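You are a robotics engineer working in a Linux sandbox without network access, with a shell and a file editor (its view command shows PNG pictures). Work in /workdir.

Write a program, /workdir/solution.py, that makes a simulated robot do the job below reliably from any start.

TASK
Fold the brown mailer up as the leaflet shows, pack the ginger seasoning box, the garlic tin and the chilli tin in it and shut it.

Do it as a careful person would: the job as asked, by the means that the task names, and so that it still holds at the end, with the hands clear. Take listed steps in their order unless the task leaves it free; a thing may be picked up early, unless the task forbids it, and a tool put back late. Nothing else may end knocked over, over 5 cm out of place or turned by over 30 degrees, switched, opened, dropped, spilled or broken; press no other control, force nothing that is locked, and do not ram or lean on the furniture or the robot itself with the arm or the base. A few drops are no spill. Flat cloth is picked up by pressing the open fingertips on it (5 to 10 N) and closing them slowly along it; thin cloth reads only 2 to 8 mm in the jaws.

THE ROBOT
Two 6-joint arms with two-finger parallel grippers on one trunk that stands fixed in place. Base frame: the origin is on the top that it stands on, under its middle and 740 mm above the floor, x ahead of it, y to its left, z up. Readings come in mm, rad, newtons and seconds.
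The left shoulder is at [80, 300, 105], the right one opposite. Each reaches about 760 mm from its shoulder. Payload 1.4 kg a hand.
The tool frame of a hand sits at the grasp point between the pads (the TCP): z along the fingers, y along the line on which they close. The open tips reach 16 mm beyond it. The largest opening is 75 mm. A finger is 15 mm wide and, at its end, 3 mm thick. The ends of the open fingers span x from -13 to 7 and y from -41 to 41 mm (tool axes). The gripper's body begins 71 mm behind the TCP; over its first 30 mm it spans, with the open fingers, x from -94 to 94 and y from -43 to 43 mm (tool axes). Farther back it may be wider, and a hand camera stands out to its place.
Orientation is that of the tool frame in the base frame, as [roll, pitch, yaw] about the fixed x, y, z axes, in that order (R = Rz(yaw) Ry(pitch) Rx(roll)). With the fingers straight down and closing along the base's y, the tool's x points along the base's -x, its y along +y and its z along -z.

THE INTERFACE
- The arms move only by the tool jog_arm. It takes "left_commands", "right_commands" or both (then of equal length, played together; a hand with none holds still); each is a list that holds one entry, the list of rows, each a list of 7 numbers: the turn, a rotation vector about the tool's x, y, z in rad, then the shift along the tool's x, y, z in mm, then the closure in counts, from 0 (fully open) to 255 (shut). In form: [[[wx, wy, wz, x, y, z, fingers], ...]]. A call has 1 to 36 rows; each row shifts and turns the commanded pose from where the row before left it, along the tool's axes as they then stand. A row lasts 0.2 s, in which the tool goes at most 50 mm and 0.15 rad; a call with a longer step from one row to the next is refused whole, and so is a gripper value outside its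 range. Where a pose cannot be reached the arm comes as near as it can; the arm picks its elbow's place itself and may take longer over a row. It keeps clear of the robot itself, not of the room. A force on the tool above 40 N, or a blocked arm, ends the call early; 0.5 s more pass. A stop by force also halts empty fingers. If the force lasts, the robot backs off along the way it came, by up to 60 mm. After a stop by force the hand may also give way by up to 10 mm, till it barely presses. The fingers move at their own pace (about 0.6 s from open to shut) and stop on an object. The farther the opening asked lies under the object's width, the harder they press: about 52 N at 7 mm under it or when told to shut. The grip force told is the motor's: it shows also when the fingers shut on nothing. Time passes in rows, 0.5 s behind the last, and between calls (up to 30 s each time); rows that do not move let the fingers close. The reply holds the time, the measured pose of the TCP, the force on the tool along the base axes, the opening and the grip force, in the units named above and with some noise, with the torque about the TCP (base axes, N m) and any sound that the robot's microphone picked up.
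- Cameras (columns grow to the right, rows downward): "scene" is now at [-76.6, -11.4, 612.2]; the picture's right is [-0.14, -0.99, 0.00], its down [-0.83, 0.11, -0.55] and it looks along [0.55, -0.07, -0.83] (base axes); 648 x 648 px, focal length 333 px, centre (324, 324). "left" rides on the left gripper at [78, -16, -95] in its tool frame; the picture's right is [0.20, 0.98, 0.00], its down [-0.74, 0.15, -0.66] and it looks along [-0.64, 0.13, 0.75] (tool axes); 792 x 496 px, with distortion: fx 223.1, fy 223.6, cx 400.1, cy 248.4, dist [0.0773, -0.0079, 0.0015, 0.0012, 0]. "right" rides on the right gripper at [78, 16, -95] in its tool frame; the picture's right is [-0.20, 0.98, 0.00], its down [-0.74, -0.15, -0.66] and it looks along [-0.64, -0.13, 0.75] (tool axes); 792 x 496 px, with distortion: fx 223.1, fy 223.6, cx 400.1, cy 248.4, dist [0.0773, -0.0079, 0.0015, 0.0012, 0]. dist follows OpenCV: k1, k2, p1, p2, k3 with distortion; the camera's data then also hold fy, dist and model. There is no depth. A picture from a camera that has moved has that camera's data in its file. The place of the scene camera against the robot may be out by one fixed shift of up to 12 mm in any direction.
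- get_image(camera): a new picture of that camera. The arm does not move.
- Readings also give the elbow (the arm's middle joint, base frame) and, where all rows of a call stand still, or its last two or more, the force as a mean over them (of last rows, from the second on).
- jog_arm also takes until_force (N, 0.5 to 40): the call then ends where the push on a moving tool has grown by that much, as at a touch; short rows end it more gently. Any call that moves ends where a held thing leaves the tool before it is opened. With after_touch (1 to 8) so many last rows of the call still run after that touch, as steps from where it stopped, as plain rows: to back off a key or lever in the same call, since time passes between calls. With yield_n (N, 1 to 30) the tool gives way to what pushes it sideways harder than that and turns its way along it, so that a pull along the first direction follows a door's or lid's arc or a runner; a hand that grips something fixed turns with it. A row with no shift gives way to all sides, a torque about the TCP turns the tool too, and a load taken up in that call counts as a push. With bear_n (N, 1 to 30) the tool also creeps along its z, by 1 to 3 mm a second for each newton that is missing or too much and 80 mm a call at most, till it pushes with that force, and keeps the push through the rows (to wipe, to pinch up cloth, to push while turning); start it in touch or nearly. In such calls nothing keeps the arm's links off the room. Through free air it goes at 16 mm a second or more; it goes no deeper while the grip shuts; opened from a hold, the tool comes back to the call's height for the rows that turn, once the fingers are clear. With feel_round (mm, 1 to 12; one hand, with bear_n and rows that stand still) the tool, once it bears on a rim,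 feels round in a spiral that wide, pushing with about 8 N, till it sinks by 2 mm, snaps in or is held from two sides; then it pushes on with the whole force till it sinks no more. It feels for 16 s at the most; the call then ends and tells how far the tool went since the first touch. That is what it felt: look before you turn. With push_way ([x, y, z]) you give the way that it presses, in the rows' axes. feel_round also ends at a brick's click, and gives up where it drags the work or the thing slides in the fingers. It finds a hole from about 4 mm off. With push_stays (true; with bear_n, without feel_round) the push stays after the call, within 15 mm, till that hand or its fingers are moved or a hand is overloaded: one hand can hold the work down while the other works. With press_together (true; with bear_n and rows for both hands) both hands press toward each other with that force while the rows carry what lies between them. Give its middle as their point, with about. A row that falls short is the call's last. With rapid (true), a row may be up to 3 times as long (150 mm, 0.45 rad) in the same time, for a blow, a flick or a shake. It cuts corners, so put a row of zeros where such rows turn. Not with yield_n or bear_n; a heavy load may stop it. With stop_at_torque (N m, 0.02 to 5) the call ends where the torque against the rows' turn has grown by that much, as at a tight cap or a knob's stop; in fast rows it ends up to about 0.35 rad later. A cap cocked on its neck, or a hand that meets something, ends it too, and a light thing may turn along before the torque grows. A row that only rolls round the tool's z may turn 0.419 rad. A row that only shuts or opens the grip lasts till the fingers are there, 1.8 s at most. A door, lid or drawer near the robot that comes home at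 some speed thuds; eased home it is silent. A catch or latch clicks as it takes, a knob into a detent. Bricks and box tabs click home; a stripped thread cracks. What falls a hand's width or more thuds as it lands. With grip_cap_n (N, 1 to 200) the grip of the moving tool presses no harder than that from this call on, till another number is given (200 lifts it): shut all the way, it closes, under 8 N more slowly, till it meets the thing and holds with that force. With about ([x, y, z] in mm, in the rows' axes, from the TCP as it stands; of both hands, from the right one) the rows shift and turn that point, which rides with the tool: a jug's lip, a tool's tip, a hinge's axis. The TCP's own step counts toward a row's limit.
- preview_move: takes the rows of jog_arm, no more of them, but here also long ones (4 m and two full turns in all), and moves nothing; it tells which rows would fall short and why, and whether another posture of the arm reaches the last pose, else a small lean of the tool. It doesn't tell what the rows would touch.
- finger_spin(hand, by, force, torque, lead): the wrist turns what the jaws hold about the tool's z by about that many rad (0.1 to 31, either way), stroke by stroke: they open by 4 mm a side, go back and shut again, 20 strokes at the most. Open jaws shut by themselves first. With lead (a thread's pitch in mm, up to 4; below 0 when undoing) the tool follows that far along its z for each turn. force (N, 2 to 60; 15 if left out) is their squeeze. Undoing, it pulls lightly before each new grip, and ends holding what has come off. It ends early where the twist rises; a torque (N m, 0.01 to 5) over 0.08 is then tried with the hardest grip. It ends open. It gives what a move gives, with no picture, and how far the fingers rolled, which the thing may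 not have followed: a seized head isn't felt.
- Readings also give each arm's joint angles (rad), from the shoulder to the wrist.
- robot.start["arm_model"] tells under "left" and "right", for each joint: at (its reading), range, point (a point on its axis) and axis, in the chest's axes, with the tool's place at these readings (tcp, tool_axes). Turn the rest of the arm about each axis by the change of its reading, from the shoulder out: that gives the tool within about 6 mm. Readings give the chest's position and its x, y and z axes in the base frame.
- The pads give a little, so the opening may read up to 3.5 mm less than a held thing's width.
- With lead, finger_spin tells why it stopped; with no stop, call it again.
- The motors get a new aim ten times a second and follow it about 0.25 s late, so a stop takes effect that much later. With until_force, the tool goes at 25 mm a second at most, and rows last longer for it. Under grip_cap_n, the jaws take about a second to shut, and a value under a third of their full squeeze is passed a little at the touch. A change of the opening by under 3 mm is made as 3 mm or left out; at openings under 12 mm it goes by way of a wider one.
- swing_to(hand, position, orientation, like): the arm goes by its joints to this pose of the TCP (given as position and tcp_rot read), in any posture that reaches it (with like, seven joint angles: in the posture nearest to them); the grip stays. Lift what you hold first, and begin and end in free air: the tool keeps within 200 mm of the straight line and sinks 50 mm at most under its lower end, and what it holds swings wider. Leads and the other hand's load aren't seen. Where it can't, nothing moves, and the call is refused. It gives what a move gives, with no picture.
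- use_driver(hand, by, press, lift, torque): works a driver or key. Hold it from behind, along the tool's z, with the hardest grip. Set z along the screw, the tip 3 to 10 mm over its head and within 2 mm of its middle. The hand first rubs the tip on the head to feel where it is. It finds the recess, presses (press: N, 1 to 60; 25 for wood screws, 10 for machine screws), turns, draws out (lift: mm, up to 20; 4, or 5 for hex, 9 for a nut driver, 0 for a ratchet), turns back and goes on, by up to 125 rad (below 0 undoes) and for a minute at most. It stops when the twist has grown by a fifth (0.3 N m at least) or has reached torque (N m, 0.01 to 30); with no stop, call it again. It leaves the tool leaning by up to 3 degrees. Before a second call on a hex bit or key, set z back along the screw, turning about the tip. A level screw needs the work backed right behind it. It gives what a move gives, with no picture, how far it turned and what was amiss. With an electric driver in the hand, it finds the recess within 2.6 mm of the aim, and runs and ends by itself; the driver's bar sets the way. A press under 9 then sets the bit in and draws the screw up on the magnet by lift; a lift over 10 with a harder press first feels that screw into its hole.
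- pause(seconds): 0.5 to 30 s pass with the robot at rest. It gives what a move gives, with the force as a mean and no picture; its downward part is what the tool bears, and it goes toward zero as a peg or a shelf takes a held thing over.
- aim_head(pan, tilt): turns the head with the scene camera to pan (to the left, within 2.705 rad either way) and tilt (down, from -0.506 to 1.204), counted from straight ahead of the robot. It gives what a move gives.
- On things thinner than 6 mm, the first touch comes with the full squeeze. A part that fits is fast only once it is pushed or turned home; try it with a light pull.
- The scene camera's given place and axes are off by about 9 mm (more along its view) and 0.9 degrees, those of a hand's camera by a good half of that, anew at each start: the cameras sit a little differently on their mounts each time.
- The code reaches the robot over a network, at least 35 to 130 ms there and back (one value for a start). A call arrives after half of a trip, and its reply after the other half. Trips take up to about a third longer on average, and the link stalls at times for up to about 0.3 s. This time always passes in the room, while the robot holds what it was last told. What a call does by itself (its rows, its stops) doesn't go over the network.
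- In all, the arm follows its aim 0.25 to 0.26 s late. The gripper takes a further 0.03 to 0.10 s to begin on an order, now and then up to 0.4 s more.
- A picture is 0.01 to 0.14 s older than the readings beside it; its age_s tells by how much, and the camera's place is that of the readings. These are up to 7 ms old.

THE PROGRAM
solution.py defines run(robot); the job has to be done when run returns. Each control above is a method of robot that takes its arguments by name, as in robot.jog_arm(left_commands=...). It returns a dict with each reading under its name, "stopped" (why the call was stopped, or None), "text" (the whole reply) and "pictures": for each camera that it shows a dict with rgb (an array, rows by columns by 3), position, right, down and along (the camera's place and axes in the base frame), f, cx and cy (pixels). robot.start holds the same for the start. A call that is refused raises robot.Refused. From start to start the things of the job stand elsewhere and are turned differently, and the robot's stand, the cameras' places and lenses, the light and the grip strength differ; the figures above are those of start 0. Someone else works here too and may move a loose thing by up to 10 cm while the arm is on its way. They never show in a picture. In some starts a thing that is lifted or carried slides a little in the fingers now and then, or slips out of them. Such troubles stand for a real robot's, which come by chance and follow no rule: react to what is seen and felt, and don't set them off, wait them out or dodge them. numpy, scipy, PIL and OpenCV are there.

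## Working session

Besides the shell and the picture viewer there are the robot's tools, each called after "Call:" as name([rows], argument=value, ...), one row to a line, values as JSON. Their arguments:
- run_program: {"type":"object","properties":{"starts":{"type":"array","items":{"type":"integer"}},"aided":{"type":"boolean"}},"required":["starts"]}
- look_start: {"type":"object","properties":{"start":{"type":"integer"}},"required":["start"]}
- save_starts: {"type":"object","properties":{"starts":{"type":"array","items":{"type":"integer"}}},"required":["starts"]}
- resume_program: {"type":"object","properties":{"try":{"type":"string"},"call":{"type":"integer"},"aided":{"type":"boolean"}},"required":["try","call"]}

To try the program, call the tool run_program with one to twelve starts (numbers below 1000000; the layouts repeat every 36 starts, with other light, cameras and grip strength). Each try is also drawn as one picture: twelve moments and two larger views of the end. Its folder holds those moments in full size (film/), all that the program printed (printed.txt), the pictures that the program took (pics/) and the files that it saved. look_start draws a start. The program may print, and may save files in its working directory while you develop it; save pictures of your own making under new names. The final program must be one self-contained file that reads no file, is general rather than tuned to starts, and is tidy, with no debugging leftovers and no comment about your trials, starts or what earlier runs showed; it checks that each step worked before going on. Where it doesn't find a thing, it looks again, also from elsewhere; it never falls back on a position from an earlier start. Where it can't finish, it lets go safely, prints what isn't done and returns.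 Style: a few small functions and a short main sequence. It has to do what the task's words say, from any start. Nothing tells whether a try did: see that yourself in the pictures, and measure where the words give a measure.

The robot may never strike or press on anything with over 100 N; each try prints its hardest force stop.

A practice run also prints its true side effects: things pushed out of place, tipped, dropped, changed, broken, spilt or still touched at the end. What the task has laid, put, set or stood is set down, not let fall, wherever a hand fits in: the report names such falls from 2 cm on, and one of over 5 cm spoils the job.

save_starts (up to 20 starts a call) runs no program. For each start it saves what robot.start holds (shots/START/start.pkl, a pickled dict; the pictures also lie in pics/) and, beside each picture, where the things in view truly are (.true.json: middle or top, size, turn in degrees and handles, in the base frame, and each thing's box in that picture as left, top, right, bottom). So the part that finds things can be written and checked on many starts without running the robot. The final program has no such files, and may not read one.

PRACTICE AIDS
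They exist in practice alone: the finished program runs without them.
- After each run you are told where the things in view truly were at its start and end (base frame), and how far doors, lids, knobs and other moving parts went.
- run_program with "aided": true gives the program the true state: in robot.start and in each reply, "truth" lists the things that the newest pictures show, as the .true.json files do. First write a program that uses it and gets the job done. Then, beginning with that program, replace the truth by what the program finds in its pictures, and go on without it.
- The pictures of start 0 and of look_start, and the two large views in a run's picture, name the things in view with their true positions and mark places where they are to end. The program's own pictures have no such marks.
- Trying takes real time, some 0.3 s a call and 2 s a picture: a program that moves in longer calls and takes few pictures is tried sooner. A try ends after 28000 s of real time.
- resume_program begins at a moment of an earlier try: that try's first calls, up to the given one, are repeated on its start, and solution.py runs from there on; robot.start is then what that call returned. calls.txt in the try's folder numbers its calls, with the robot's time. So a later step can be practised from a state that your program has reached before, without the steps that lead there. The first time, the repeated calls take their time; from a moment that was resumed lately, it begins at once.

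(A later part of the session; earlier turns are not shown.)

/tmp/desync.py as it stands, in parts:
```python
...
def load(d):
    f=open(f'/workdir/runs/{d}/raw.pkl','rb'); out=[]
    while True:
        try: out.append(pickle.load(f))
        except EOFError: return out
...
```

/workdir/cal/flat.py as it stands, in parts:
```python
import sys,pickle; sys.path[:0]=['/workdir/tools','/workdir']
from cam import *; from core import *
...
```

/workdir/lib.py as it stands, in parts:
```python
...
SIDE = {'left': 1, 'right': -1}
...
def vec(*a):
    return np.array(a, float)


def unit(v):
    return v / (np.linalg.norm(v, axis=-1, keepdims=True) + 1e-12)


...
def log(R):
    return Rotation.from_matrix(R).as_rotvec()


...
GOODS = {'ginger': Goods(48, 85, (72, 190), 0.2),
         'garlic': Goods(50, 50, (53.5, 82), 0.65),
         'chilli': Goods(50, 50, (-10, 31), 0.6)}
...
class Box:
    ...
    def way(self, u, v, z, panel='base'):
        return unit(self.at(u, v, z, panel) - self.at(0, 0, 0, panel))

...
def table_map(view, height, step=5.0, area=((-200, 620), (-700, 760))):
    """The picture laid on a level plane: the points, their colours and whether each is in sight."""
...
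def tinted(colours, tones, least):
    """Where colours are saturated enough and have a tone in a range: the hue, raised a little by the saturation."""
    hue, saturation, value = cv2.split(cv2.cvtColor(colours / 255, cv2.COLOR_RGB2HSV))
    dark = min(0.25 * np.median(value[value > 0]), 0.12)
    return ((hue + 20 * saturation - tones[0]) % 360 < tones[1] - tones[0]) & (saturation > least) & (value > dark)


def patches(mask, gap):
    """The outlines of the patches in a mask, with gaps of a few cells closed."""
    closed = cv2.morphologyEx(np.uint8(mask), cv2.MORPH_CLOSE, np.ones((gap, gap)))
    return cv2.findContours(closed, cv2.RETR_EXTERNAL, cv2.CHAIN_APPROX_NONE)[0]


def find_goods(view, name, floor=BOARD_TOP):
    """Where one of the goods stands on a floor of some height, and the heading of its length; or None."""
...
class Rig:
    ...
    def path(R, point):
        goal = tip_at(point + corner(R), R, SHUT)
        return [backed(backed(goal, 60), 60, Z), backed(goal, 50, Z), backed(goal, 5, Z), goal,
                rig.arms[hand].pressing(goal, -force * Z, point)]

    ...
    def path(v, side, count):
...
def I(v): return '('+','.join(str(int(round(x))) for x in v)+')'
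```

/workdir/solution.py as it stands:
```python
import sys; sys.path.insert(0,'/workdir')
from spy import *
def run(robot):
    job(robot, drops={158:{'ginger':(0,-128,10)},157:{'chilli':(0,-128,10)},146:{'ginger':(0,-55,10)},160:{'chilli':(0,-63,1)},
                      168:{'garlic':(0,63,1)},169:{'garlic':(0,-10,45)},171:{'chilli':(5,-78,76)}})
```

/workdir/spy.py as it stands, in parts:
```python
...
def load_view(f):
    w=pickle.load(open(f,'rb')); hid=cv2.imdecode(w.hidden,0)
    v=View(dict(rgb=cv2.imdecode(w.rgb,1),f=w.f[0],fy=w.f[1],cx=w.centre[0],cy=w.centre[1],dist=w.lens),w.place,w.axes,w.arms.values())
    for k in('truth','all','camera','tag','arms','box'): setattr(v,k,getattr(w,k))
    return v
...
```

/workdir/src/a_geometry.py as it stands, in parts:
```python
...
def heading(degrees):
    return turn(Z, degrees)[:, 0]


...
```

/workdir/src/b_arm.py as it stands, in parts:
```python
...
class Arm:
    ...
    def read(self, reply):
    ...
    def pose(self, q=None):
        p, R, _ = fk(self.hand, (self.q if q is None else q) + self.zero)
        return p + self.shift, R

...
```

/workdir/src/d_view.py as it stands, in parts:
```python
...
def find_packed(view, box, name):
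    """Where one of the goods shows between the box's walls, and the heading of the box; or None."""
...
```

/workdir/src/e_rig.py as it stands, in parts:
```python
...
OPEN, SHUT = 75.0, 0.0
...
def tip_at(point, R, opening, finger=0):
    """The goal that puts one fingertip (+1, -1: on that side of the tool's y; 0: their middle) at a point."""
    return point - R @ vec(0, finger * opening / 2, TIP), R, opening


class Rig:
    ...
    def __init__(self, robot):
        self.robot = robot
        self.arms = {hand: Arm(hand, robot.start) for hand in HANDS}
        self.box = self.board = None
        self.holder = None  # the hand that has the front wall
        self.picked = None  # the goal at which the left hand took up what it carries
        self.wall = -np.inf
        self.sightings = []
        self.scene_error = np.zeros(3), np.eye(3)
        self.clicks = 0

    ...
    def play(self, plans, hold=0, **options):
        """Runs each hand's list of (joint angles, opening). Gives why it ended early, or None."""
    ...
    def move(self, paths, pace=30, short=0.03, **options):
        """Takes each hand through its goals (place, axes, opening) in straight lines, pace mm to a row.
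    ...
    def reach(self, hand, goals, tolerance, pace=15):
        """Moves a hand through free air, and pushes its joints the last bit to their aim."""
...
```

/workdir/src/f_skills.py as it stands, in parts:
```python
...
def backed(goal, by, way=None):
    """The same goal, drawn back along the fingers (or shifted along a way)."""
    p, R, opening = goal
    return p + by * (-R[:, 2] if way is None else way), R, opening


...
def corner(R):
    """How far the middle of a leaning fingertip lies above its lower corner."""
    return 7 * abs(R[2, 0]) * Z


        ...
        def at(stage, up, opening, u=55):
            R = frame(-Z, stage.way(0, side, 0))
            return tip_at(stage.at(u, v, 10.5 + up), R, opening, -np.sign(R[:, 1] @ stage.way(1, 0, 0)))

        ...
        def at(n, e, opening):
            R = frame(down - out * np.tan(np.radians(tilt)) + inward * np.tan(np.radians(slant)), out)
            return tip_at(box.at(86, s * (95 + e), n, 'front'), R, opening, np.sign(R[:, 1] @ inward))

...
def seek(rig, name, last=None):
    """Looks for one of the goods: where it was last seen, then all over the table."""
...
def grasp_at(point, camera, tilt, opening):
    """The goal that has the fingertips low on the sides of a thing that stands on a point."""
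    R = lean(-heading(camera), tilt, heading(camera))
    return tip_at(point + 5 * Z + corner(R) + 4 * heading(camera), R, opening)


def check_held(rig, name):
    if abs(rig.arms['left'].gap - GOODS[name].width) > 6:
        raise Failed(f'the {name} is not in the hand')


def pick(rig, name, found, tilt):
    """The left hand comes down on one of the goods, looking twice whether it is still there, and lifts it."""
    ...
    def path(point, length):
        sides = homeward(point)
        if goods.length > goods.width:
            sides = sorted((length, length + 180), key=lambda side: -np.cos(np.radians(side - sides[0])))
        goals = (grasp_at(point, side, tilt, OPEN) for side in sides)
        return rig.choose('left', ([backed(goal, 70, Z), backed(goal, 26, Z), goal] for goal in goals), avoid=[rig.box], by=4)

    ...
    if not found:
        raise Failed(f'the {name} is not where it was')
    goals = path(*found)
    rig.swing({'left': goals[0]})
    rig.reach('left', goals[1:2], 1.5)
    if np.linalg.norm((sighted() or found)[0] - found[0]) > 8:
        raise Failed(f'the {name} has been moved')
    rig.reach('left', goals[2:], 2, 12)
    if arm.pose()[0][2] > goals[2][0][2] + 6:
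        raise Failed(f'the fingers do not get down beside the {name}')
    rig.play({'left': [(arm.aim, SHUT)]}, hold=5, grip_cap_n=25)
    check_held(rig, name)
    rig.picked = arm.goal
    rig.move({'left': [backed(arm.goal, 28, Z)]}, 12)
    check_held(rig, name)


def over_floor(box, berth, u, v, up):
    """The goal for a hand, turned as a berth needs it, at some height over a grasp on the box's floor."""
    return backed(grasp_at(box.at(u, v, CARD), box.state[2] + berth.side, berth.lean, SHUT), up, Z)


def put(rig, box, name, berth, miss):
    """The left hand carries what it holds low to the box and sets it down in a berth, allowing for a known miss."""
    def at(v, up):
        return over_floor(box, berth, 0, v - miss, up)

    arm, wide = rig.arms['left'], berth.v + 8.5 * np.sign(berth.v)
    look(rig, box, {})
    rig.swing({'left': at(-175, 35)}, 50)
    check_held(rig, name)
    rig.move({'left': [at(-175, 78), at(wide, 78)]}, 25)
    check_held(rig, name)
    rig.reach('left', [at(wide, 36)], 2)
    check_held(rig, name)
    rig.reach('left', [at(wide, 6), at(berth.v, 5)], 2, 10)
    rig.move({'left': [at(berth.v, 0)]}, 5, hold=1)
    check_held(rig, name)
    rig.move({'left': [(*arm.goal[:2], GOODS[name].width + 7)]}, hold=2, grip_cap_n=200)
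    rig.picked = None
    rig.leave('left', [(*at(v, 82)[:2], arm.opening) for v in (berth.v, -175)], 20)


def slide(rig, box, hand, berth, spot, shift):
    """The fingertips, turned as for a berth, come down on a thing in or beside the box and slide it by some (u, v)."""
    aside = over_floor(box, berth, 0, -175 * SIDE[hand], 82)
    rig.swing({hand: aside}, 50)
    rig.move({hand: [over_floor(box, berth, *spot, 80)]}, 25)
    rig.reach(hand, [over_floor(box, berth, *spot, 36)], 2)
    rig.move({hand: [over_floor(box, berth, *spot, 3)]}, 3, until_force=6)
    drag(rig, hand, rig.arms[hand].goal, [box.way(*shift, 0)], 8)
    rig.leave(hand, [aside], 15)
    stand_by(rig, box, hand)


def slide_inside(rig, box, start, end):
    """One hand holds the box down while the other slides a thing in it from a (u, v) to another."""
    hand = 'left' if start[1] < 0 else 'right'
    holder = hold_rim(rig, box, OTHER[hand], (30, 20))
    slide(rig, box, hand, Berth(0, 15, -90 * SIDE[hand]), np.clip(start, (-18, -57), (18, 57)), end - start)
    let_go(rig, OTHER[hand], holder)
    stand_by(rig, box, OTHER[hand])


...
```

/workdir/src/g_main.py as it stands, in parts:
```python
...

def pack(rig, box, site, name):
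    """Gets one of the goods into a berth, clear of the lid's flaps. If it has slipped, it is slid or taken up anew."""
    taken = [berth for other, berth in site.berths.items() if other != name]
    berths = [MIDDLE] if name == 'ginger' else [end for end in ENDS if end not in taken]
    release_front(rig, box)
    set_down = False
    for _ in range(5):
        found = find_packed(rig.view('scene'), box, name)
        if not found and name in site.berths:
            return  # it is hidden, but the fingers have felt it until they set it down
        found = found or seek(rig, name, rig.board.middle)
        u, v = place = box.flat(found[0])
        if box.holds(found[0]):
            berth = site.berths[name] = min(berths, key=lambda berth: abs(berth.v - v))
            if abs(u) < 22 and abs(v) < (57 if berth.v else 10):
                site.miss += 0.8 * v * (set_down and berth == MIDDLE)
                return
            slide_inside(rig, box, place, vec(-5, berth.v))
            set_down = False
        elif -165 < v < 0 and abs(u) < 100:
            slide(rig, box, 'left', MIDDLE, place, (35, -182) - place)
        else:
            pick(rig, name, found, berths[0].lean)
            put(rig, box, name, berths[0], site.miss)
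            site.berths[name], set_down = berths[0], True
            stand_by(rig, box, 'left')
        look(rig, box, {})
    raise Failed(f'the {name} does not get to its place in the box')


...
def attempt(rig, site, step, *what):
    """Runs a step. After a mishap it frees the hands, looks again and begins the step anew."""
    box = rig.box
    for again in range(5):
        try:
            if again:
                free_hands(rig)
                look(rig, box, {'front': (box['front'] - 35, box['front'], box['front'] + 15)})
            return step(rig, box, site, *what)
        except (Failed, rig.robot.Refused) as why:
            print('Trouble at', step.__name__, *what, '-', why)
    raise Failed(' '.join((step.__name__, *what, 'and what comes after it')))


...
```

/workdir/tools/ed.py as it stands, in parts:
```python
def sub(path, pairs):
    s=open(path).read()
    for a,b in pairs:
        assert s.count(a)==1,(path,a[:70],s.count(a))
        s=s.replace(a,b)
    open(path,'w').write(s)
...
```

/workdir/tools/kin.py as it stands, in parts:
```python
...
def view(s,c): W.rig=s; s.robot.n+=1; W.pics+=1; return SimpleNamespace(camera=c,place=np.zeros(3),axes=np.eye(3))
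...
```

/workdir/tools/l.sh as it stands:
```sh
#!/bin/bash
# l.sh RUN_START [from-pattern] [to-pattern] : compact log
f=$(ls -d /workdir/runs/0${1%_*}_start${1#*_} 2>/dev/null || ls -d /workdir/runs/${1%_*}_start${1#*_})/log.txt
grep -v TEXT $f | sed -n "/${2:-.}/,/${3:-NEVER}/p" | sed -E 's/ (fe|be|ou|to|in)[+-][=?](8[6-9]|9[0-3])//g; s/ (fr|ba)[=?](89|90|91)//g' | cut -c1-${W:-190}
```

```bash
cd /workdir && W=200 tools/l.sh 56_160 'PROVOKED chilli' 'MARK pack_garlic2' | cut -c1-200 | head -50
```

```text
#472 t=686 PROVOKED chilli gi(274,-34,12)-180 ga(272,-83,12)9 ch(270,28,95)-22t1 B(281,258,4)90 | T(273,-35,2)180 tu=-12 wi-=-7
#472 t=686 PRINT Trouble at pack chilli - provoked | T(273,-35,2)180 tu=-12 wi-=-7
#473 free_hands L(272,31,100) e(1,-1,-1) F(0,0,-2) g48  | T(273,-35,2)180 tu=-12 wi-=-7
#476 free_hands L(185,256,85) e(0,-2,0) F(1,0,2) g48  | T(273,-35,2)180 tu?-12 wi-=-7
#477 free_hands L(183,259,15) e(-2,0,0) F(-1,0,12) g48  | T(273,-35,2)180 tu?-12 wi-=-7
#480 withdraw L(166,249,123) e(0,-1,0) F(0,1,0) g69  | T(273,-35,2)180 tu?-12 wi-=-7
#484 free_hands L(313,298,286) e(2,-2,-3) F(-1,0,-2) g74 R(311,-300,289) e(0,0,1) F(-1,-1,-1) g74  | T(273,-35,2)180 tu=-12 wi-=-7
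#485 t=703 LOOK s25 0.88 d(-1,1,0) fr:90/89 | T(273,-35,2)180 tu=-12 wi-=-7
#486 FIND find_packed chilli None gi(274,-34,12)-180 ga(272,-83,12)9 ch(187,257,17)91 B(281,258,4)90
#490 FIND find_goods chilli None gi(274,-34,12)-180 ga(272,-83,12)9 ch(187,257,17)91 B(281,258,4)90
#491 FIND find_goods chilli ('(187,260,8)', 45) gi(274,-34,12)-180 ga(272,-83,12)9 ch(187,257,17)91 B(281,258,4)90
#495 pick L(183,257,85) e(-1,-1,0) F(0,0,1) g74  | T(273,-35,2)180 tu=-12 wi-=-7
#496 FIND find_goods chilli ('(186,260,8)', 90) gi(274,-34,12)-180 ga(272,-83,12)9 ch(187,257,17)91 B(281,258,4)90
#500 pick L(183,258,85) e(1,-1,0) F(0,0,0) g74  | T(273,-35,2)180 tu=-12 wi-=-7
#501 pick L(184,259,40) e(1,0,-1) F(1,0,0) g74  | T(273,-35,2)180 tu=-12 wi-=-7
#502 pick L(183,259,40) e(1,0,-1) F(0,-1,1) g74  | T(273,-35,2)180 tu=-12 wi-=-7
#503 FIND find_goods chilli ('(186,260,8)', 180) gi(274,-34,12)-180 ga(272,-83,12)9 ch(187,257,17)91 B(281,258,4)90
#504 pick L(183,259,15) e(0,0,0) F(0,0,2) g74  | T(273,-35,2)180 tu=-12 wi-=-7
#505 pick L(182,259,14) e(0,0,-1) F(0,-1,-1) g49  | T(273,-35,2)180 tu=-12 wi-=-7
#506 pick L(183,257,43) e(0,-1,0) F(1,1,-1) g49  | T(273,-35,2)180 tu=-12 wi-=-7
#506 t=718 RESULT pick None gi(274,-34,12)-180 ga(272,-83,12)9 ch(187,257,46)90 B(281,258,4)90 | T(273,-35,2)180 tu=-12 wi-=-7
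#507 t=718 LOOK s25 0.89 d(-1,1,0)  | T(273,-35,2)180 tu=-12 wi-=-7
#509 put L(270,146,44) e(-1,1,-1) F(-2,0,0) g49  | T(273,-35,2)180 tu=-12 wi-=-7
#510 put L(269,28,88) e(-2,2,0) F(-2,2,-1) g49  | T(273,-35,2)180 tu=-12 wi-=-7
#511 put L(271,26,46) e(0,-1,0) F(0,0,1) g49  | T(273,-35,2)180 tu?-12 wi-=-7
#512 put L(269,19,15) e(-3,1,0) F(-1,2,0) g49  | T(273,-35,2)180 li=-3 tu?-12 wi-=-7
#513 put L(270,19,15) e(-1,1,0) F(-1,2,-1) g49  | T(273,-35,2)180 li=-3 tu?-12 wi-=-7
#514 put L(273,18,11) e(1,0,1) F(0,0,1) g49  | T(273,-35,2)180 li=-3 tu?-12 wi-=-7
#515 put L(274,18,8) e(2,0,-1) F(0,-2,0) g57  | T(273,-35,2)180 li=-3 tu?-12 wi-=-7
#516 put L(273,144,92) e(2,-1,0) F(1,-1,1) g57  | T(273,-35,2)180 li=-2 tu=-12 wi-=-7
#516 t=734 RESULT put None gi(275,-36,12)-180 ga(273,-85,12)9 ch(273,13,12)-22 B(281,258,4)90 | T(273,-35,2)180 li=-2 tu=-12 wi-=-7
#520 t=737 LOOK s25 0.91 d(-1,1,0)  | T(273,-35,2)180 li=-2 tu=-12 wi-=-7
#521 FIND find_packed chilli ('(272,15,0)', 180) gi(275,-36,12)-180 ga(273,-85,12)9 ch(273,13,12)-22 B(281,258,4)90
#521 t=737 MARK pack_garlic2 | T(273,-35,2)180 li=-2 tu=-12 wi-=-7
```

```bash
cd /workdir && W=260 tools/l.sh 56_160 'MARK pack_chilli' 'PROVOKED chilli' | tail -8 | cut -c1-260; python3 - <<'E'
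import pickle,glob
f=open(glob.glob('/workdir/runs/056_start160/raw.pkl')[0],'rb')
while True:
    try: n,name,k,r,_=pickle.load(f)
    except EOFError: break
    if 469<=n<=473:
        print(n,name,{a:(b if 'commands' not in a else [[round(x,1) for x in row[3:]] for row in b[0]][-4:]) for a,b in k.items()}, r['stopped'], r['left_finger_gap'], r['left_gripper_force'], r['clock'], r['text'][:100].replace('\n',' / '))
E
```

```text
#466 pick L(188,257,43) e(2,-2,0) F(-1,0,-1) g49  | T(272,-37,2)181 tu=-11 wi-=-7
#466 t=674 RESULT pick None gi(274,-35,12)-179 ga(272,-84,12)10 ch(191,256,45)90t1 B(281,258,4)90 | T(272,-37,2)181 tu=-11 wi-=-7
#467 t=674 LOOK s25 0.88 d(-1,1,-1)  | T(272,-37,2)181 tu=-11 wi-=-7
#469 pack_chilli L(271,141,45) e(1,-2,0) F(-2,2,-1) g49  | T(272,-37,2)181 tu?-11 wi-=-7
#470 pack_chilli L(270,30,12) e(-1,-1,1) F(1,0,1) g49  | T(273,-35,2)180 t1 li=-3 tu?-11 wi-=-7
#471 pack_chilli L(271,30,11) e(0,-1,1) F(0,1,0) g58  | T(273,-35,2)180 t1 li=-3 tu?-11 wi-=-7
#472 pack_chilli L(271,32,94) e(0,0,-1) F(0,0,-1) g48  | T(273,-35,2)180 tu=-12 wi-=-7
#472 t=686 PROVOKED chilli gi(274,-34,12)-180 ga(272,-83,12)9 ch(270,28,95)-22t1 B(281,258,4)90 | T(273,-35,2)180 tu=-12 wi-=-7
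469 jog_arm {'left_commands': [[-8.9, 3.2, 3.3, 255], [-8.9, 3.9, 3.7, 255], [-7.0, 3.7, 3.2, 255], [0.0, 0.0, 0.0, 255]]} None 48.8 25.3 679.0 clock: 679.0 / left_position: [273.4, 149.1, 60.7] / left_tcp_rot: [-3.077, 0.262, 1.579] / left_wrist_for
470 jog_arm {'left_commands': [[4.5, 1.1, 18.7, 255], [4.5, 1.1, 18.7, 255], [-0.0, -0.0, -0.0, 255], [0.0, 0.0, 0.0, 255]]} None 48.8 25.7 682.2 clock: 682.2 / left_position: [274.8, 41.9, 27.7] / left_tcp_rot: [-3.075, 0.239, 1.576] / left_wrist_forc
471 jog_arm {'left_commands': [[-0.0, 0.0, -0.0, 58], [0.0, 0.0, 0.0, 58], [0.0, 0.0, 0.0, 58]], 'grip_cap_n': 200} None 57.8 0.1 683.5 clock: 683.5 / left_position: [275.7, 41.4, 27.4] / left_tcp_rot: [-3.078, 0.243, 1.578] / left_wrist_forc
472 jog_arm {'left_commands': [[-3.1, -0.9, -13.6, 255], [0.0, 0.0, 0.0, 255], [0.0, 0.0, 0.0, 255], [0.0, 0.0, 0.0, 255]]} None 48.4 51.7 685.9 clock: 685.9 / left_position: [275.4, 43.5, 110.4] / left_tcp_rot: [-3.081, 0.241, 1.58] / left_wrist_forc
473 jog_arm {'left_commands': [[-1.3, -0.4, -5.6, 255]]} None 48.4 52.1 686.7 clock: 686.7 / left_position: [276.3, 42.6, 116.0] / left_tcp_rot: [-3.083, 0.244, 1.58] / left_wrist_forc
```

```bash
cd /workdir && python3 - <<'E'
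import re,glob,numpy as np,pickle
# bias of the sighting used for the grasp, relative to the camera side, and true grasp offset
rows=[]
for d in sorted(glob.glob('runs/05[3-6]_start*')):
    try: L=open(d+'/log.txt').read().split('\n')
    except: continue
    for i,l in enumerate(L):
        m=re.match(r"#(\d+) FIND find_goods (\w+) \('\((-?\d+),(-?\d+),(-?\d+)\)'",l)
        if m and i>0 and ' pick ' in L[i-1]:
            t=re.search(m[2][:2]+r'\((-?\d+),(-?\d+),(-?\d+)\)',l[m.end():])
            if not t: continue
            try: w=pickle.load(open(f'{d}/v/{int(m[1]):04d}.pkl','rb'))
            except Exception as e: continue
            p,R=w.arms['left'].pose(); h=R[:2,0]/np.linalg.norm(R[:2,0]); s=np.array([-h[1],h[0]])
            e=np.array([int(m[3])-int(t[1]),int(m[4])-int(t[2])])
            rows.append((d[5:],m[2],p[2],e@h,e@s))
import collections
for name in('ginger','garlic','chilli'):
    for lo,hi in((0,70),(70,200)):
        a=np.array([r[3:] for r in rows if r[1]==name and lo<r[2]<=hi])
        if len(a): print(name,lo,len(a),'along cam mean %.1f sd %.1f min %.1f max %.1f'%(a[:,0].mean(),a[:,0].std(),a[:,0].min(),a[:,0].max()),' side %.1f sd %.1f'%(a[:,1].mean(),a[:,1].std()))
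E
```

```text
ginger 0 18 along cam mean 3.7 sd 3.5 min -4.1 max 9.5  side -1.2 sd 2.0
ginger 70 47 along cam mean -1.0 sd 4.7 min -8.8 max 7.4  side -1.6 sd 2.7
garlic 0 36 along cam mean -1.1 sd 4.6 min -10.0 max 8.8  side -3.5 sd 2.4
garlic 70 47 along cam mean -1.5 sd 4.1 min -9.7 max 8.3  side -4.3 sd 2.6
chilli 0 29 along cam mean -3.5 sd 3.6 min -12.4 max 1.8  side -3.6 sd 2.1
chilli 70 38 along cam mean -3.3 sd 3.5 min -11.5 max 4.3  side -4.6 sd 2.7
```

```bash
cd /workdir; cat > /tmp/bias.py <<'E'
import re,glob,numpy as np,pickle,sys
sys.path.insert(0,'/workdir')
from spy import *
import lib
rows=[]
for d in sorted(glob.glob('runs/05[4-6]_start*')):
    try: L=open(d+'/log.txt').read().split('\n')
    except: continue
    fe=np.zeros(2)
    for i,l in enumerate(L):
        m=re.search(r'LOOK s\d+ [\d.]+ d\((-?\d+),(-?\d+)',l)
        if m: fe=np.array([int(m[1]),int(m[2])])
        m=re.match(r"#(\d+) FIND find_goods (\w+) \('\((-?\d+),(-?\d+),(-?\d+)\)'",l)
        if m and i>0 and ' pick ' in L[i-1]:
            t=re.search(m[2][:2]+r'\((-?\d+),(-?\d+),(-?\d+)\)',l[m.end():])
            if not t: continue
            f=f'{d}/v/{int(m[1]):04d}.pkl'
            try: w=pickle.load(open(f,'rb'))
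            except Exception as e: continue
            T=[v for k,v in w.all.items() if m[2] in k][0]
            rows.append((f,m[2],int(m[5]),np.array(T['centre']),T['yaw'],fe))
pickle.dump(rows,open('/tmp/rows.pkl','wb')); print(len(rows))
E
python3 /tmp/bias.py
cat > /tmp/bias2.py <<'E'
import sys; sys.path.insert(0,'/workdir')
from spy import *
rows=pickle.load(open('/tmp/rows.pkl','rb'))
def alt(view,name,floor):
    goods,step=GOODS[name],2.0
    points,colours,seen=table_map(view,floor+17,step,((-80,470),(-400,760)))
    border,found=cv2.dilate(np.uint8(~seen),np.ones((3,3))),[]
    out=[]
    for least in (0.17,0.25,0.35,0.5):
        for contour in patches(tinted(colours,goods.tones,least)&seen,7):
            hull=cv2.convexHull(contour)[:,0]
            if len(hull)>3 and border[hull[:,1],hull[:,0]].mean()<0.1:
                P=np.float32(points[hull[:,1],hull[:,0],:2])
                middle,sides,angle=cv2.minAreaRect(P)
                fill=cv2.contourArea(contour)*step**2/max(sides[0]*sides[1],1)
                misfit=abs(vec(*sorted(sides))-3-(goods.width,goods.length)).max()+25*max(0.8-fill,0)
                if misfit<20: out.append((misfit,least,P,middle))
    return out
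res=[]
for f,name,floor,T,yaw,fe in rows:
    v=load_view(f); r=find_goods(v,name,floor)
    if not r or name=='ginger': continue
    p,R=v.arms['left'].pose(); h=R[:2,0]/np.linalg.norm(R[:2,0]); s=np.array([-h[1],h[0]])
    c=alt(v,name,floor)
    if not c: continue
    _,least,P,mid=min(c,key=lambda a:a[0])
    w=unit(v.place[:2]-mid); t=np.array([-w[1],w[0]])
    far=(P@w).min(); near=(P@w).max(); lo,hi=(P@t).min(),(P@t).max()
    est=w*(far+25)+t*(lo+hi)/2
    e=r[0][:2]-T[:2]-fe; e2=est-T[:2]-fe
    res.append((e@h,e@s,e2@h,e2@s,near-far,hi-lo))
    if len(sys.argv)>1: print(f[5:17],name,int(p[2]),'old %5.1f %5.1f new %5.1f %5.1f len %.0f wid %.0f'%res[-1],least,I(h*10))
a=np.array(res); print(len(a),a.mean(0),a.std(0),a.min(0),a.max(0))
E
python3 /tmp/bias2.py v | awk 'NR%3==0 || /168/' | tail -64
```

```text
184
054_start108 chilli 98 old  -3.1  -1.8 new  -1.4  -1.3 len 56 wid 50 0.25 (-9,-5)
054_start112 garlic 56 old   1.1  -8.5 new   4.9  -8.4 len 56 wid 46 0.5 (-5,-9)
054_start131 garlic 100 old  -8.9  -9.5 new  -6.3  -9.5 len 55 wid 49 0.35 (-2,-10)
054_start131 chilli 55 old -12.6  -7.1 new -11.2  -6.5 len 58 wid 49 0.35 (1,-10)
054_start139 chilli 98 old -11.9  -7.7 new -10.8  -7.2 len 56 wid 50 0.17 (3,-10)
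054_start142 garlic 55 old  -7.0  -4.1 new  -3.7  -4.8 len 59 wid 48 0.5 (-4,-9)
054_start144 garlic 101 old   0.1  -4.0 new   2.4  -3.0 len 53 wid 47 0.35 (-10,0)
054_start144 chilli 55 old  -1.9  -1.2 new  -0.5  -1.6 len 57 wid 49 0.35 (-9,-5)
054_start147 garlic 104 old   1.0  -2.8 new   4.1  -2.6 len 53 wid 48 0.17 (-9,3)
054_start147 chilli 56 old  -3.1  -5.6 new  -2.0  -5.7 len 57 wid 49 0.25 (-4,-9)
054_start149 garlic 56 old  -4.2  -5.2 new  -3.6  -5.8 len 60 wid 50 0.25 (-4,-9)
054_start153 garlic 102 old  -6.6  -7.9 new  -4.7  -7.2 len 55 wid 49 0.17 (-4,-9)
055_start108 garlic 55 old  -2.9  -2.2 new  -1.5  -0.0 len 59 wid 49 0.17 (-10,1)
055_start146 garlic 56 old   0.3  -5.8 new   3.0  -4.1 len 59 wid 48 0.5 (-4,-9)
055_start146 chilli 99 old  -0.1  -5.1 new   0.8  -5.9 len 57 wid 49 0.17 (-2,-10)
055_start151 garlic 57 old  -7.1  -6.5 new  -8.0  -5.0 len 61 wid 49 0.17 (-5,-8)
055_start151 chilli 97 old  -7.9  -7.3 new  -7.3  -7.0 len 56 wid 51 0.25 (-4,-9)
055_start156 garlic 55 old  -2.0 -11.1 new  -0.1  -9.1 len 60 wid 49 0.35 (-6,-8)
055_start157 garlic 98 old  -5.1  -6.8 new  -2.9  -7.1 len 55 wid 50 0.17 (-5,-8)
055_start157 chilli 56 old  -5.6  -5.2 new  -3.1  -5.4 len 56 wid 49 0.5 (-3,-9)
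055_start160 garlic 101 old  -1.3  -4.3 new   0.5  -4.8 len 55 wid 49 0.17 (-10,2)
055_start160 chilli 56 old  -3.4  -2.9 new  -1.8  -2.0 len 58 wid 50 0.17 (-9,-4)
055_start161 chilli 101 old  -0.5  -0.8 new   0.2  -0.5 len 57 wid 51 0.17 (-8,-5)
055_start162 garlic 56 old   0.3  -2.0 new   3.7  -0.6 len 55 wid 47 0.35 (-10,1)
055_start164 garlic 99 old  -0.8  -9.2 new   1.6  -9.3 len 55 wid 48 0.35 (-7,-7)
055_start164 chilli 55 old  -3.1  -7.2 new  -2.0  -8.0 len 58 wid 50 0.25 (-5,-9)
055_start165 chilli 99 old   2.9  -8.0 new   5.1  -7.8 len 54 wid 49 0.25 (-7,-8)
056_start157 garlic 57 old  -5.3  -7.5 new  -3.0  -6.1 len 57 wid 49 0.17 (-5,-8)
056_start160 garlic 99 old   0.3  -2.0 new   4.1  -2.3 len 53 wid 48 0.35 (-10,2)
056_start160 chilli 56 old  -0.7  -0.3 new   1.0  -1.3 len 57 wid 49 0.25 (-9,-4)
056_start167 garlic 99 old  -3.1  -8.0 new  -2.9  -8.0 len 56 wid 51 0.25 (-2,-10)
056_start167 chilli 55 old  -7.7  -8.4 new  -7.7  -7.8 len 58 wid 50 0.17 (1,-10)
056_start168 garlic 97 old   9.5  -3.7 new   9.9  -2.2 len 58 wid 51 0.17 (-10,-2)
056_start168 garlic 55 old   7.7  -2.4 new  10.3  -1.4 len 57 wid 48 0.25 (-10,-2)
056_start168 garlic 101 old   7.7  -2.4 new   9.7  -1.2 len 55 wid 49 0.25 (-10,-2)
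056_start168 garlic 57 old   7.9  -1.4 new  10.5  -1.0 len 57 wid 48 0.25 (-10,-2)
056_start168 garlic 99 old   5.5  -3.1 new   6.5  -1.3 len 56 wid 49 0.25 (-10,-2)
056_start168 garlic 55 old   7.3  -1.7 new   9.9   4.1 len 62 wid 58 0.17 (-10,-2)
056_start168 garlic 100 old   6.5  -3.3 new   8.4  -1.5 len 55 wid 49 0.25 (-10,-2)
056_start168 garlic 55 old  10.0  -0.9 new  14.7  -0.3 len 55 wid 47 0.25 (-10,-2)
056_start169 garlic 99 old  -1.2  -8.4 new  -0.7  -7.3 len 56 wid 49 0.17 (-5,-8)
056_start169 chilli 56 old  -8.7  -5.4 new  -7.2  -4.6 len 60 wid 50 0.35 (5,-9)
056_start170 chilli 98 old  -3.7 -12.0 new  -4.1 -12.1 len 57 wid 51 0.17 (-2,-10)
056_start171 garlic 55 old   2.0   0.1 new   3.6   0.2 len 59 wid 49 0.17 (-10,0)
056_start172 garlic 98 old  -0.8  -2.7 new   0.5  -3.7 len 56 wid 49 0.17 (-5,-9)
056_start172 garlic 47 old   1.9   0.5 new   5.2   0.5 len 57 wid 47 0.17 (-10,3)
056_start173 garlic 100 old   1.2  -1.9 new   3.8  -1.6 len 53 wid 48 0.35 (-10,1)
056_start173 chilli 55 old  -0.9  -1.8 new   1.7  -0.9 len 56 wid 49 0.25 (-9,-5)
056_start174 chilli 100 old  -0.4   2.0 new   1.7   1.4 len 54 wid 48 0.25 (-10,2)
```

```bash
cd /workdir && W=200 tools/l.sh 56_168 'MARK pack_garlic' 'ZZZ' | grep -v "free_hands\|LOOK\|withdraw\|stand_by" | cut -c1-150 | sed 's/| T.*//' | head -42; grep "CAL" runs/056_start168/log.txt | cut -c1-400
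```

```text
#426 t=704 MARK pack_garlic 
#427 FIND find_packed garlic None gi(290,-32,12)-178 ga(313,338,17)171 ch(299,250,17)171 B(313,338,4)171
#431 FIND find_goods garlic ('(307,341,8)', 180) gi(290,-32,12)-178 ga(313,338,17)171 ch(299,250,17)171 B(313,338,4)171
#434 pick L(301,340,83) e(-2,0,-3) F(2,1,2) g75  
#435 FIND find_goods garlic ('(304,341,8)', 0) gi(290,-32,12)-178 ga(313,338,17)171 ch(299,250,17)171 B(313,338,4)171
#438 pick L(301,341,83) e(1,1,-3) F(0,0,-1) g75  
#439 pick L(300,340,40) e(0,0,-2) F(0,0,1) g75  
#440 pick L(300,340,40) e(0,0,-1) F(2,0,0) g75  
#441 FIND find_goods garlic ('(306,340,8)', 180) gi(290,-32,12)-178 ga(313,338,17)171 ch(299,250,17)171 B(313,338,4)171
#442 pick L(302,339,15) e(2,-1,0) F(0,0,2) g75  
#443 pick L(301,340,15) e(1,0,-1) F(1,1,-1) g75  
#447 pick L(300,340,16) e(-1,0,0) F(3,1,0) g0  
#447 t=722 PRINT Trouble at pack garlic - the garlic is not in the hand 
#456 FIND find_packed garlic None gi(290,-32,12)-178 ga(336,345,17)-171 ch(299,250,17)171 B(313,338,4)171
#460 FIND find_goods garlic ('(329,347,8)', 180) gi(290,-32,12)-178 ga(336,345,17)-171 ch(299,250,17)171 B(313,338,4)171
#463 pick L(324,346,87) e(-1,-1,1) F(1,-1,1) g75  
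#464 FIND find_goods garlic ('(329,347,8)', 180) gi(290,-32,12)-178 ga(336,345,17)-171 ch(299,250,17)171 B(313,338,4)171
#467 pick L(324,346,87) e(-1,-1,1) F(0,0,1) g75  
#468 pick L(324,346,42) e(-1,0,1) F(0,0,1) g75  
#469 FIND find_goods garlic ('(329,346,8)', 180) gi(290,-32,12)-178 ga(336,345,17)-171 ch(299,250,17)171 B(313,338,4)171
#470 pick L(324,346,15) e(-1,0,0) F(0,0,1) g75  
#471 pick L(324,345,15) e(-1,-1,-1) F(0,0,0) g0  
#471 t=746 PRINT Trouble at pack garlic - the garlic is not in the hand 
#480 FIND find_packed garlic None gi(290,-32,12)-178 ga(355,350,17)-154 ch(299,250,17)171 B(313,338,4)171
#484 FIND find_goods garlic ('(348,352,8)', 180) gi(290,-32,12)-178 ga(355,350,17)-154 ch(299,250,17)171 B(313,338,4)171
#487 pick L(341,352,85) e(-3,0,-1) F(1,1,1) g75  
#488 FIND find_goods garlic ('(350,353,8)', 180) gi(290,-32,12)-178 ga(355,350,17)-154 ch(299,250,17)171 B(313,338,4)171
#491 pick L(345,353,85) e(-1,1,-1) F(-2,-1,0) g75  
#492 pick L(345,353,41) e(-1,0,-1) F(1,0,1) g75  
#493 FIND find_goods garlic ('(349,351,8)', 174) gi(290,-32,12)-178 ga(355,350,17)-154 ch(299,250,17)171 B(313,338,4)171
#494 pick L(345,353,15) e(-1,0,-1) F(-1,-1,2) g75  
#495 pick L(345,351,14) e(-1,-1,-2) F(0,0,0) g0  
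#495 t=770 PRINT Trouble at pack garlic - the garlic is not in the hand 
#504 FIND find_packed garlic None gi(290,-32,12)-178 ga(377,356,17)-130 ch(299,250,17)171 B(313,338,4)171
#508 FIND find_goods garlic ('(370,359,8)', 180) gi(290,-32,12)-178 ga(377,356,17)-130 ch(299,250,17)171 B(313,338,4)171
#511 pick L(365,360,85) e(-1,2,0) F(0,0,1) g75  
#512 FIND find_goods garlic ('(371,359,8)', 180) gi(290,-32,12)-178 ga(377,356,17)-130 ch(299,250,17)171 B(313,338,4)171
#515 pick L(368,360,85) e(1,1,0) F(-1,1,1) g75  
#516 pick L(365,359,41) e(-2,1,-1) F(0,0,1) g75  
#517 pick L(366,358,40) e(-1,0,-1) F(2,1,-1) g75  
#518 pick L(367,359,41) e(0,0,-1) F(-2,0,-1) g75  
#519 FIND find_goods garlic ('(368,356,8)', 180) gi(290,-32,12)-178 ga(377,356,17)-130 ch(299,250,17)171 B(313,338,4)171
#70 t=83 CAL [ 274.8 -168.   -25. ] [ 0.4  0.7  0.1  6.7  2.9  0.4 -0.7  1.3 -2.8  2.1  3.4 -5.6 -0.2  0.8  0.1] [-0.3  0.  -0.2 -3.2  1.1 -1.   0.6 -1.3 -1.1 -0.3  1.5  3.5  0.  -0.2  0.2] [12.6  2.2 -0.1] 13 | T(273,-168,2)335 
#210 t=302 CAL [295.5 -70.6 178.3] [ 0.5  0.9 -0.7  7.5  2.8  0.4 -0.7  0.6 -2.3  1.9  3.7 -5.6 -0.2  0.8  0.2] [-0.2  0.1 -0.3 -3.1  1.1 -0.9  0.6 -0.6  0.1 -0.5  1.3  4.6  0.1 -0.2  0.1] [14.5 -0.2  4.3] 23 | T(293,-72,2)179 fr=53
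```

```bash
cd /workdir && python3 - <<'E'
import sys; sys.path.insert(0,'/workdir/tools')
from ed import *
sub('src/f_skills.py',[
("[box.way(*shift, 0)], 8)","[box.at(*shift, 0) - box.middle], 8)"),
("np.clip(start, (-18, -57), (18, 57)), end - start)","np.clip(start + (5, 0), (-8, -57), (18, 57)), end - start)"),
("return tip_at(point + 5 * Z + corner(R) + 4 * heading(camera), R, opening)","return tip_at(point + 2 * Z + corner(R), R, opening)"),
("[backed(goal, 70, Z), backed(goal, 26, Z), goal] for goal in goals), avoid=[rig.box], by=4)","[backed(goal, 73, Z), backed(goal, 29, Z), goal] for goal in goals), avoid=[rig.box], by=4)"),
("goals[2][0][2] + 6:","goals[2][0][2] + 9:"),
("""    rig.play({'left': [(arm.aim, SHUT)]}, hold=5, grip_cap_n=25)
    check_held(rig, name)
    rig.picked = arm.goal
""","""    rig.play({'left': [(arm.aim, goods.width - 10)]}, hold=5, grip_cap_n=25)  # no farther, or a miss shoots it away
    check_held(rig, name)
    arm.opening = SHUT
    rig.picked = arm.goal
"""),
("""    check_held(rig, name)
    rig.move({'left': [at(-175, 78), at(wide, 78)]}, 25)
    check_held(rig, name)
    rig.reach('left', [at(wide, 36)], 2)
""","""    check_held(rig, name)
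    rig.brought = name
    rig.move({'left': [at(-175, 80), at(wide, 80)]}, 25)
    check_held(rig, name)
    rig.reach('left', [at(wide, 36)], 2)
"""),
("[(*at(v, 82)[:2], arm.opening) for v in (berth.v, -175)]","[(*at(v, 85)[:2], arm.opening) for v in (berth.v, -175)]"),
("-175 * SIDE[hand], 82)","-175 * SIDE[hand], 85)"),
("over_floor(box, berth, *spot, 80)","over_floor(box, berth, *spot, 83)"),
("over_floor(box, berth, *spot, 36)","over_floor(box, berth, *spot, 39)"),
("over_floor(box, berth, *spot, 3)","over_floor(box, berth, *spot, 6)"),
])
sub('src/e_rig.py',[("""        self.wall = -np.inf
""","""        self.brought = None  # the last of the goods that it has felt as far as the box
        self.wall = -np.inf
""")])
sub('src/g_main.py',[
("""def pack(rig, box, site, name):""",'''def locate(rig, box, site, name):
    """Where one of the goods is; or None if it has gone into the box and is hidden there."""
    found = find_packed(rig.view('scene'), box, name)
    if found or name in site.berths:
        return found
    try:
        return seek(rig, name, rig.board.middle)
    except Failed:
        if rig.brought != name:
            raise
        print(f'The {name} slipped over the box and lies nowhere beside it, but it does not show inside.')
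        return None


def pack(rig, box, site, name):'''),
("""        found = find_packed(rig.view('scene'), box, name)
        if not found and name in site.berths:
            return  # it is hidden, but the fingers have felt it until they set it down
        found = found or seek(rig, name, rig.board.middle)
""","""        found = locate(rig, box, site, name)
        if not found:
            site.berths.setdefault(name, berths[0])
            return
"""),
("for again in range(5):","for again in range(4):"),
])
E
python3 tools/build.py; cat src/z_dev.py; cat tools/kall.sh; grep -n "gap" tools/kin.py | head -20; grep -h "RESULT put\|#.* put L" runs/056_start17[34]/log.txt | sed 's/| T.*//' | head -30
```

```text
def I(v): return '('+','.join(str(int(round(x))) for x in v)+')'
#!/bin/bash
# kall.sh FIRST LAST : kinematic dry runs, failures and near misses only
cd /workdir; (python3 tools/kin.py $(seq $1 2 $2) > /tmp/k1 2>&1 &  python3 tools/kin.py $(seq $(($1+1)) 2 $2) > /tmp/k2 2>&1; wait)
cat /tmp/k1 /tmp/k2 | paste - - | sed -E 's/The mailer is folded.*shut.\s+\(\)/ok/; s/sim [0-9]+ calls.*cpu [0-9]+//' | grep -vE '^[0-9]+ ok +\{\} *$' | cut -c1-${W:-330}; echo "ok: $(cat /tmp/k1 /tmp/k2 | grep -c 'is folded')"
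21:            r[h+'_finger_gap']=max(g,49 if h=='left' and W.tag[-1] in('pick','put') else 58 if W.tag[-1]=='lever' else 2.5 if 'hold_front' in W.tag or h==W.rig.holder else 0)
33:                    b=selfcol.body_gap(h,p,A)
36:                b=selfcol.hand_gap(s.P['left'][:2],s.P['right'][:2])
110:        q,room=zip(*(s.arms[hand].joints(p,R) for p,R,_ in goals)); i=int(np.argmin(room)); g=s.gaps(hand,[(a,b[2]) for a,b in zip(q,goals)],avoid or [s.board])
111:        W.why=W.why+[f"room {room[i]:.2f}@{i}/{len(goals)} q{I(np.degrees(q[i]))} p{I(goals[i][0])}" if room[i]<=margin else f'gap {g.min():.0f}@{g.argmin()}' if g.min()<=by else 'self']
#398 put L(270,136,46) e(-1,0,0) F(1,-1,0) g47  
#399 put L(273,-40,90) e(0,-1,1) F(-2,2,-2) g47  
#400 put L(273,-39,46) e(0,0,0) F(1,-1,0) g47  
#401 put L(274,-39,16) e(0,0,0) F(0,0,0) g47  
#402 put L(273,-39,12) e(-1,1,1) F(-1,-1,5) g47  
#403 put L(274,-39,10) e(0,1,-1) F(-1,2,0) g55  
#404 put L(271,136,94) e(-1,1,1) F(0,-1,0) g55  
#404 t=637 RESULT put None gi(277,-39,12)-180 ga(315,276,17)100 ch(226,260,17)100 B(315,276,4)100 
#429 put L(274,139,45) e(-1,0,-1) F(-1,0,0) g49  
#430 put L(280,-93,89) e(1,-1,1) F(-2,2,-2) g49  
#431 put L(279,-91,47) e(0,1,0) F(1,1,0) g49  
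#432 put L(279,-82,14) e(0,1,-1) F(2,-3,-1) g49  
#433 put L(279,-82,11) e(1,2,1) F(0,0,1) g49  
#434 put L(279,-82,10) e(0,2,-1) F(-1,2,0) g57  
#435 put L(276,141,93) e(0,2,0) F(0,-1,0) g57  
#435 t=670 RESULT put None gi(278,-38,12)-179 ga(279,-87,12)15 ch(226,260,17)100 B(315,276,4)100 
#464 put L(275,138,45) e(0,-1,0) F(-2,1,-1) g49  
#465 put L(276,20,88) e(-1,-1,0) F(-2,1,-1) g49  
#466 put L(275,20,46) e(-2,0,1) F(0,0,0) g49  
#467 put L(276,13,13) e(-1,2,-1) F(-1,3,-1) g49  
#468 put L(278,10,16) e(1,-2,1) F(-1,3,-1) g49  
#469 put L(278,11,15) e(1,-1,0) F(0,1,0) g49  
#470 put L(276,14,9) e(-1,2,0) F(-1,0,0) g49  
#471 put L(277,13,9) e(-1,1,0) F(0,1,1) g57  
#472 put L(275,141,94) e(0,2,2) F(1,-1,1) g57  
#472 t=705 RESULT put None gi(279,-41,12)179 ga(279,-90,12)15 ch(277,11,12)-17 B(315,276,4)100 
#389 put L(277,133,46) e(3,-2,1) F(1,-1,0) g46  
#390 put L(279,-44,90) e(3,-3,1) F(-2,2,-2) g46  
#391 put L(278,-42,47) e(2,-2,0) F(0,0,0) g46  
#392 put L(276,-40,44) e(0,0,-2) F(2,-2,0) g46  
```

```bash
cd /workdir && cat > tools/final.py <<'E'
import glob
open('/workdir/solution.py','w').write(''.join(open(f).read() for f in sorted(glob.glob('/workdir/src/[a-g]_*.py'))))
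E
cp solution.py /tmp/stub_solution.py; python3 tools/final.py; python3 -m pyflakes solution.py 2>/dev/null; python3 -c "
import ast,re
s=open('/workdir/solution.py').read(); t=ast.parse(s)
names=[n.name for n in ast.walk(t) if isinstance(n,(ast.FunctionDef,ast.ClassDef))]
print([n for n in names if len(re.findall(r'\b'+n+r'\b',s))<2 and not n.startswith('__')])
print(len(s.split('\n')),max(map(len,s.split('\n'))))
print([l.strip() for l in s.split('\n') if re.search(r'\bI\(|truth|open\(',l)])
"; SLIP=1 tools/kall.sh 0 11
```

```text
['run']
1949 127
[]
4 ok  {('roll_over', 'both'): 3, ('latch_side', 'both'): -1} (271,54,59)(219,-87,42)
ok: 12
```

```bash
cd /workdir
cp solution.py /tmp/sol_057.py
```

```text
(no output)
```

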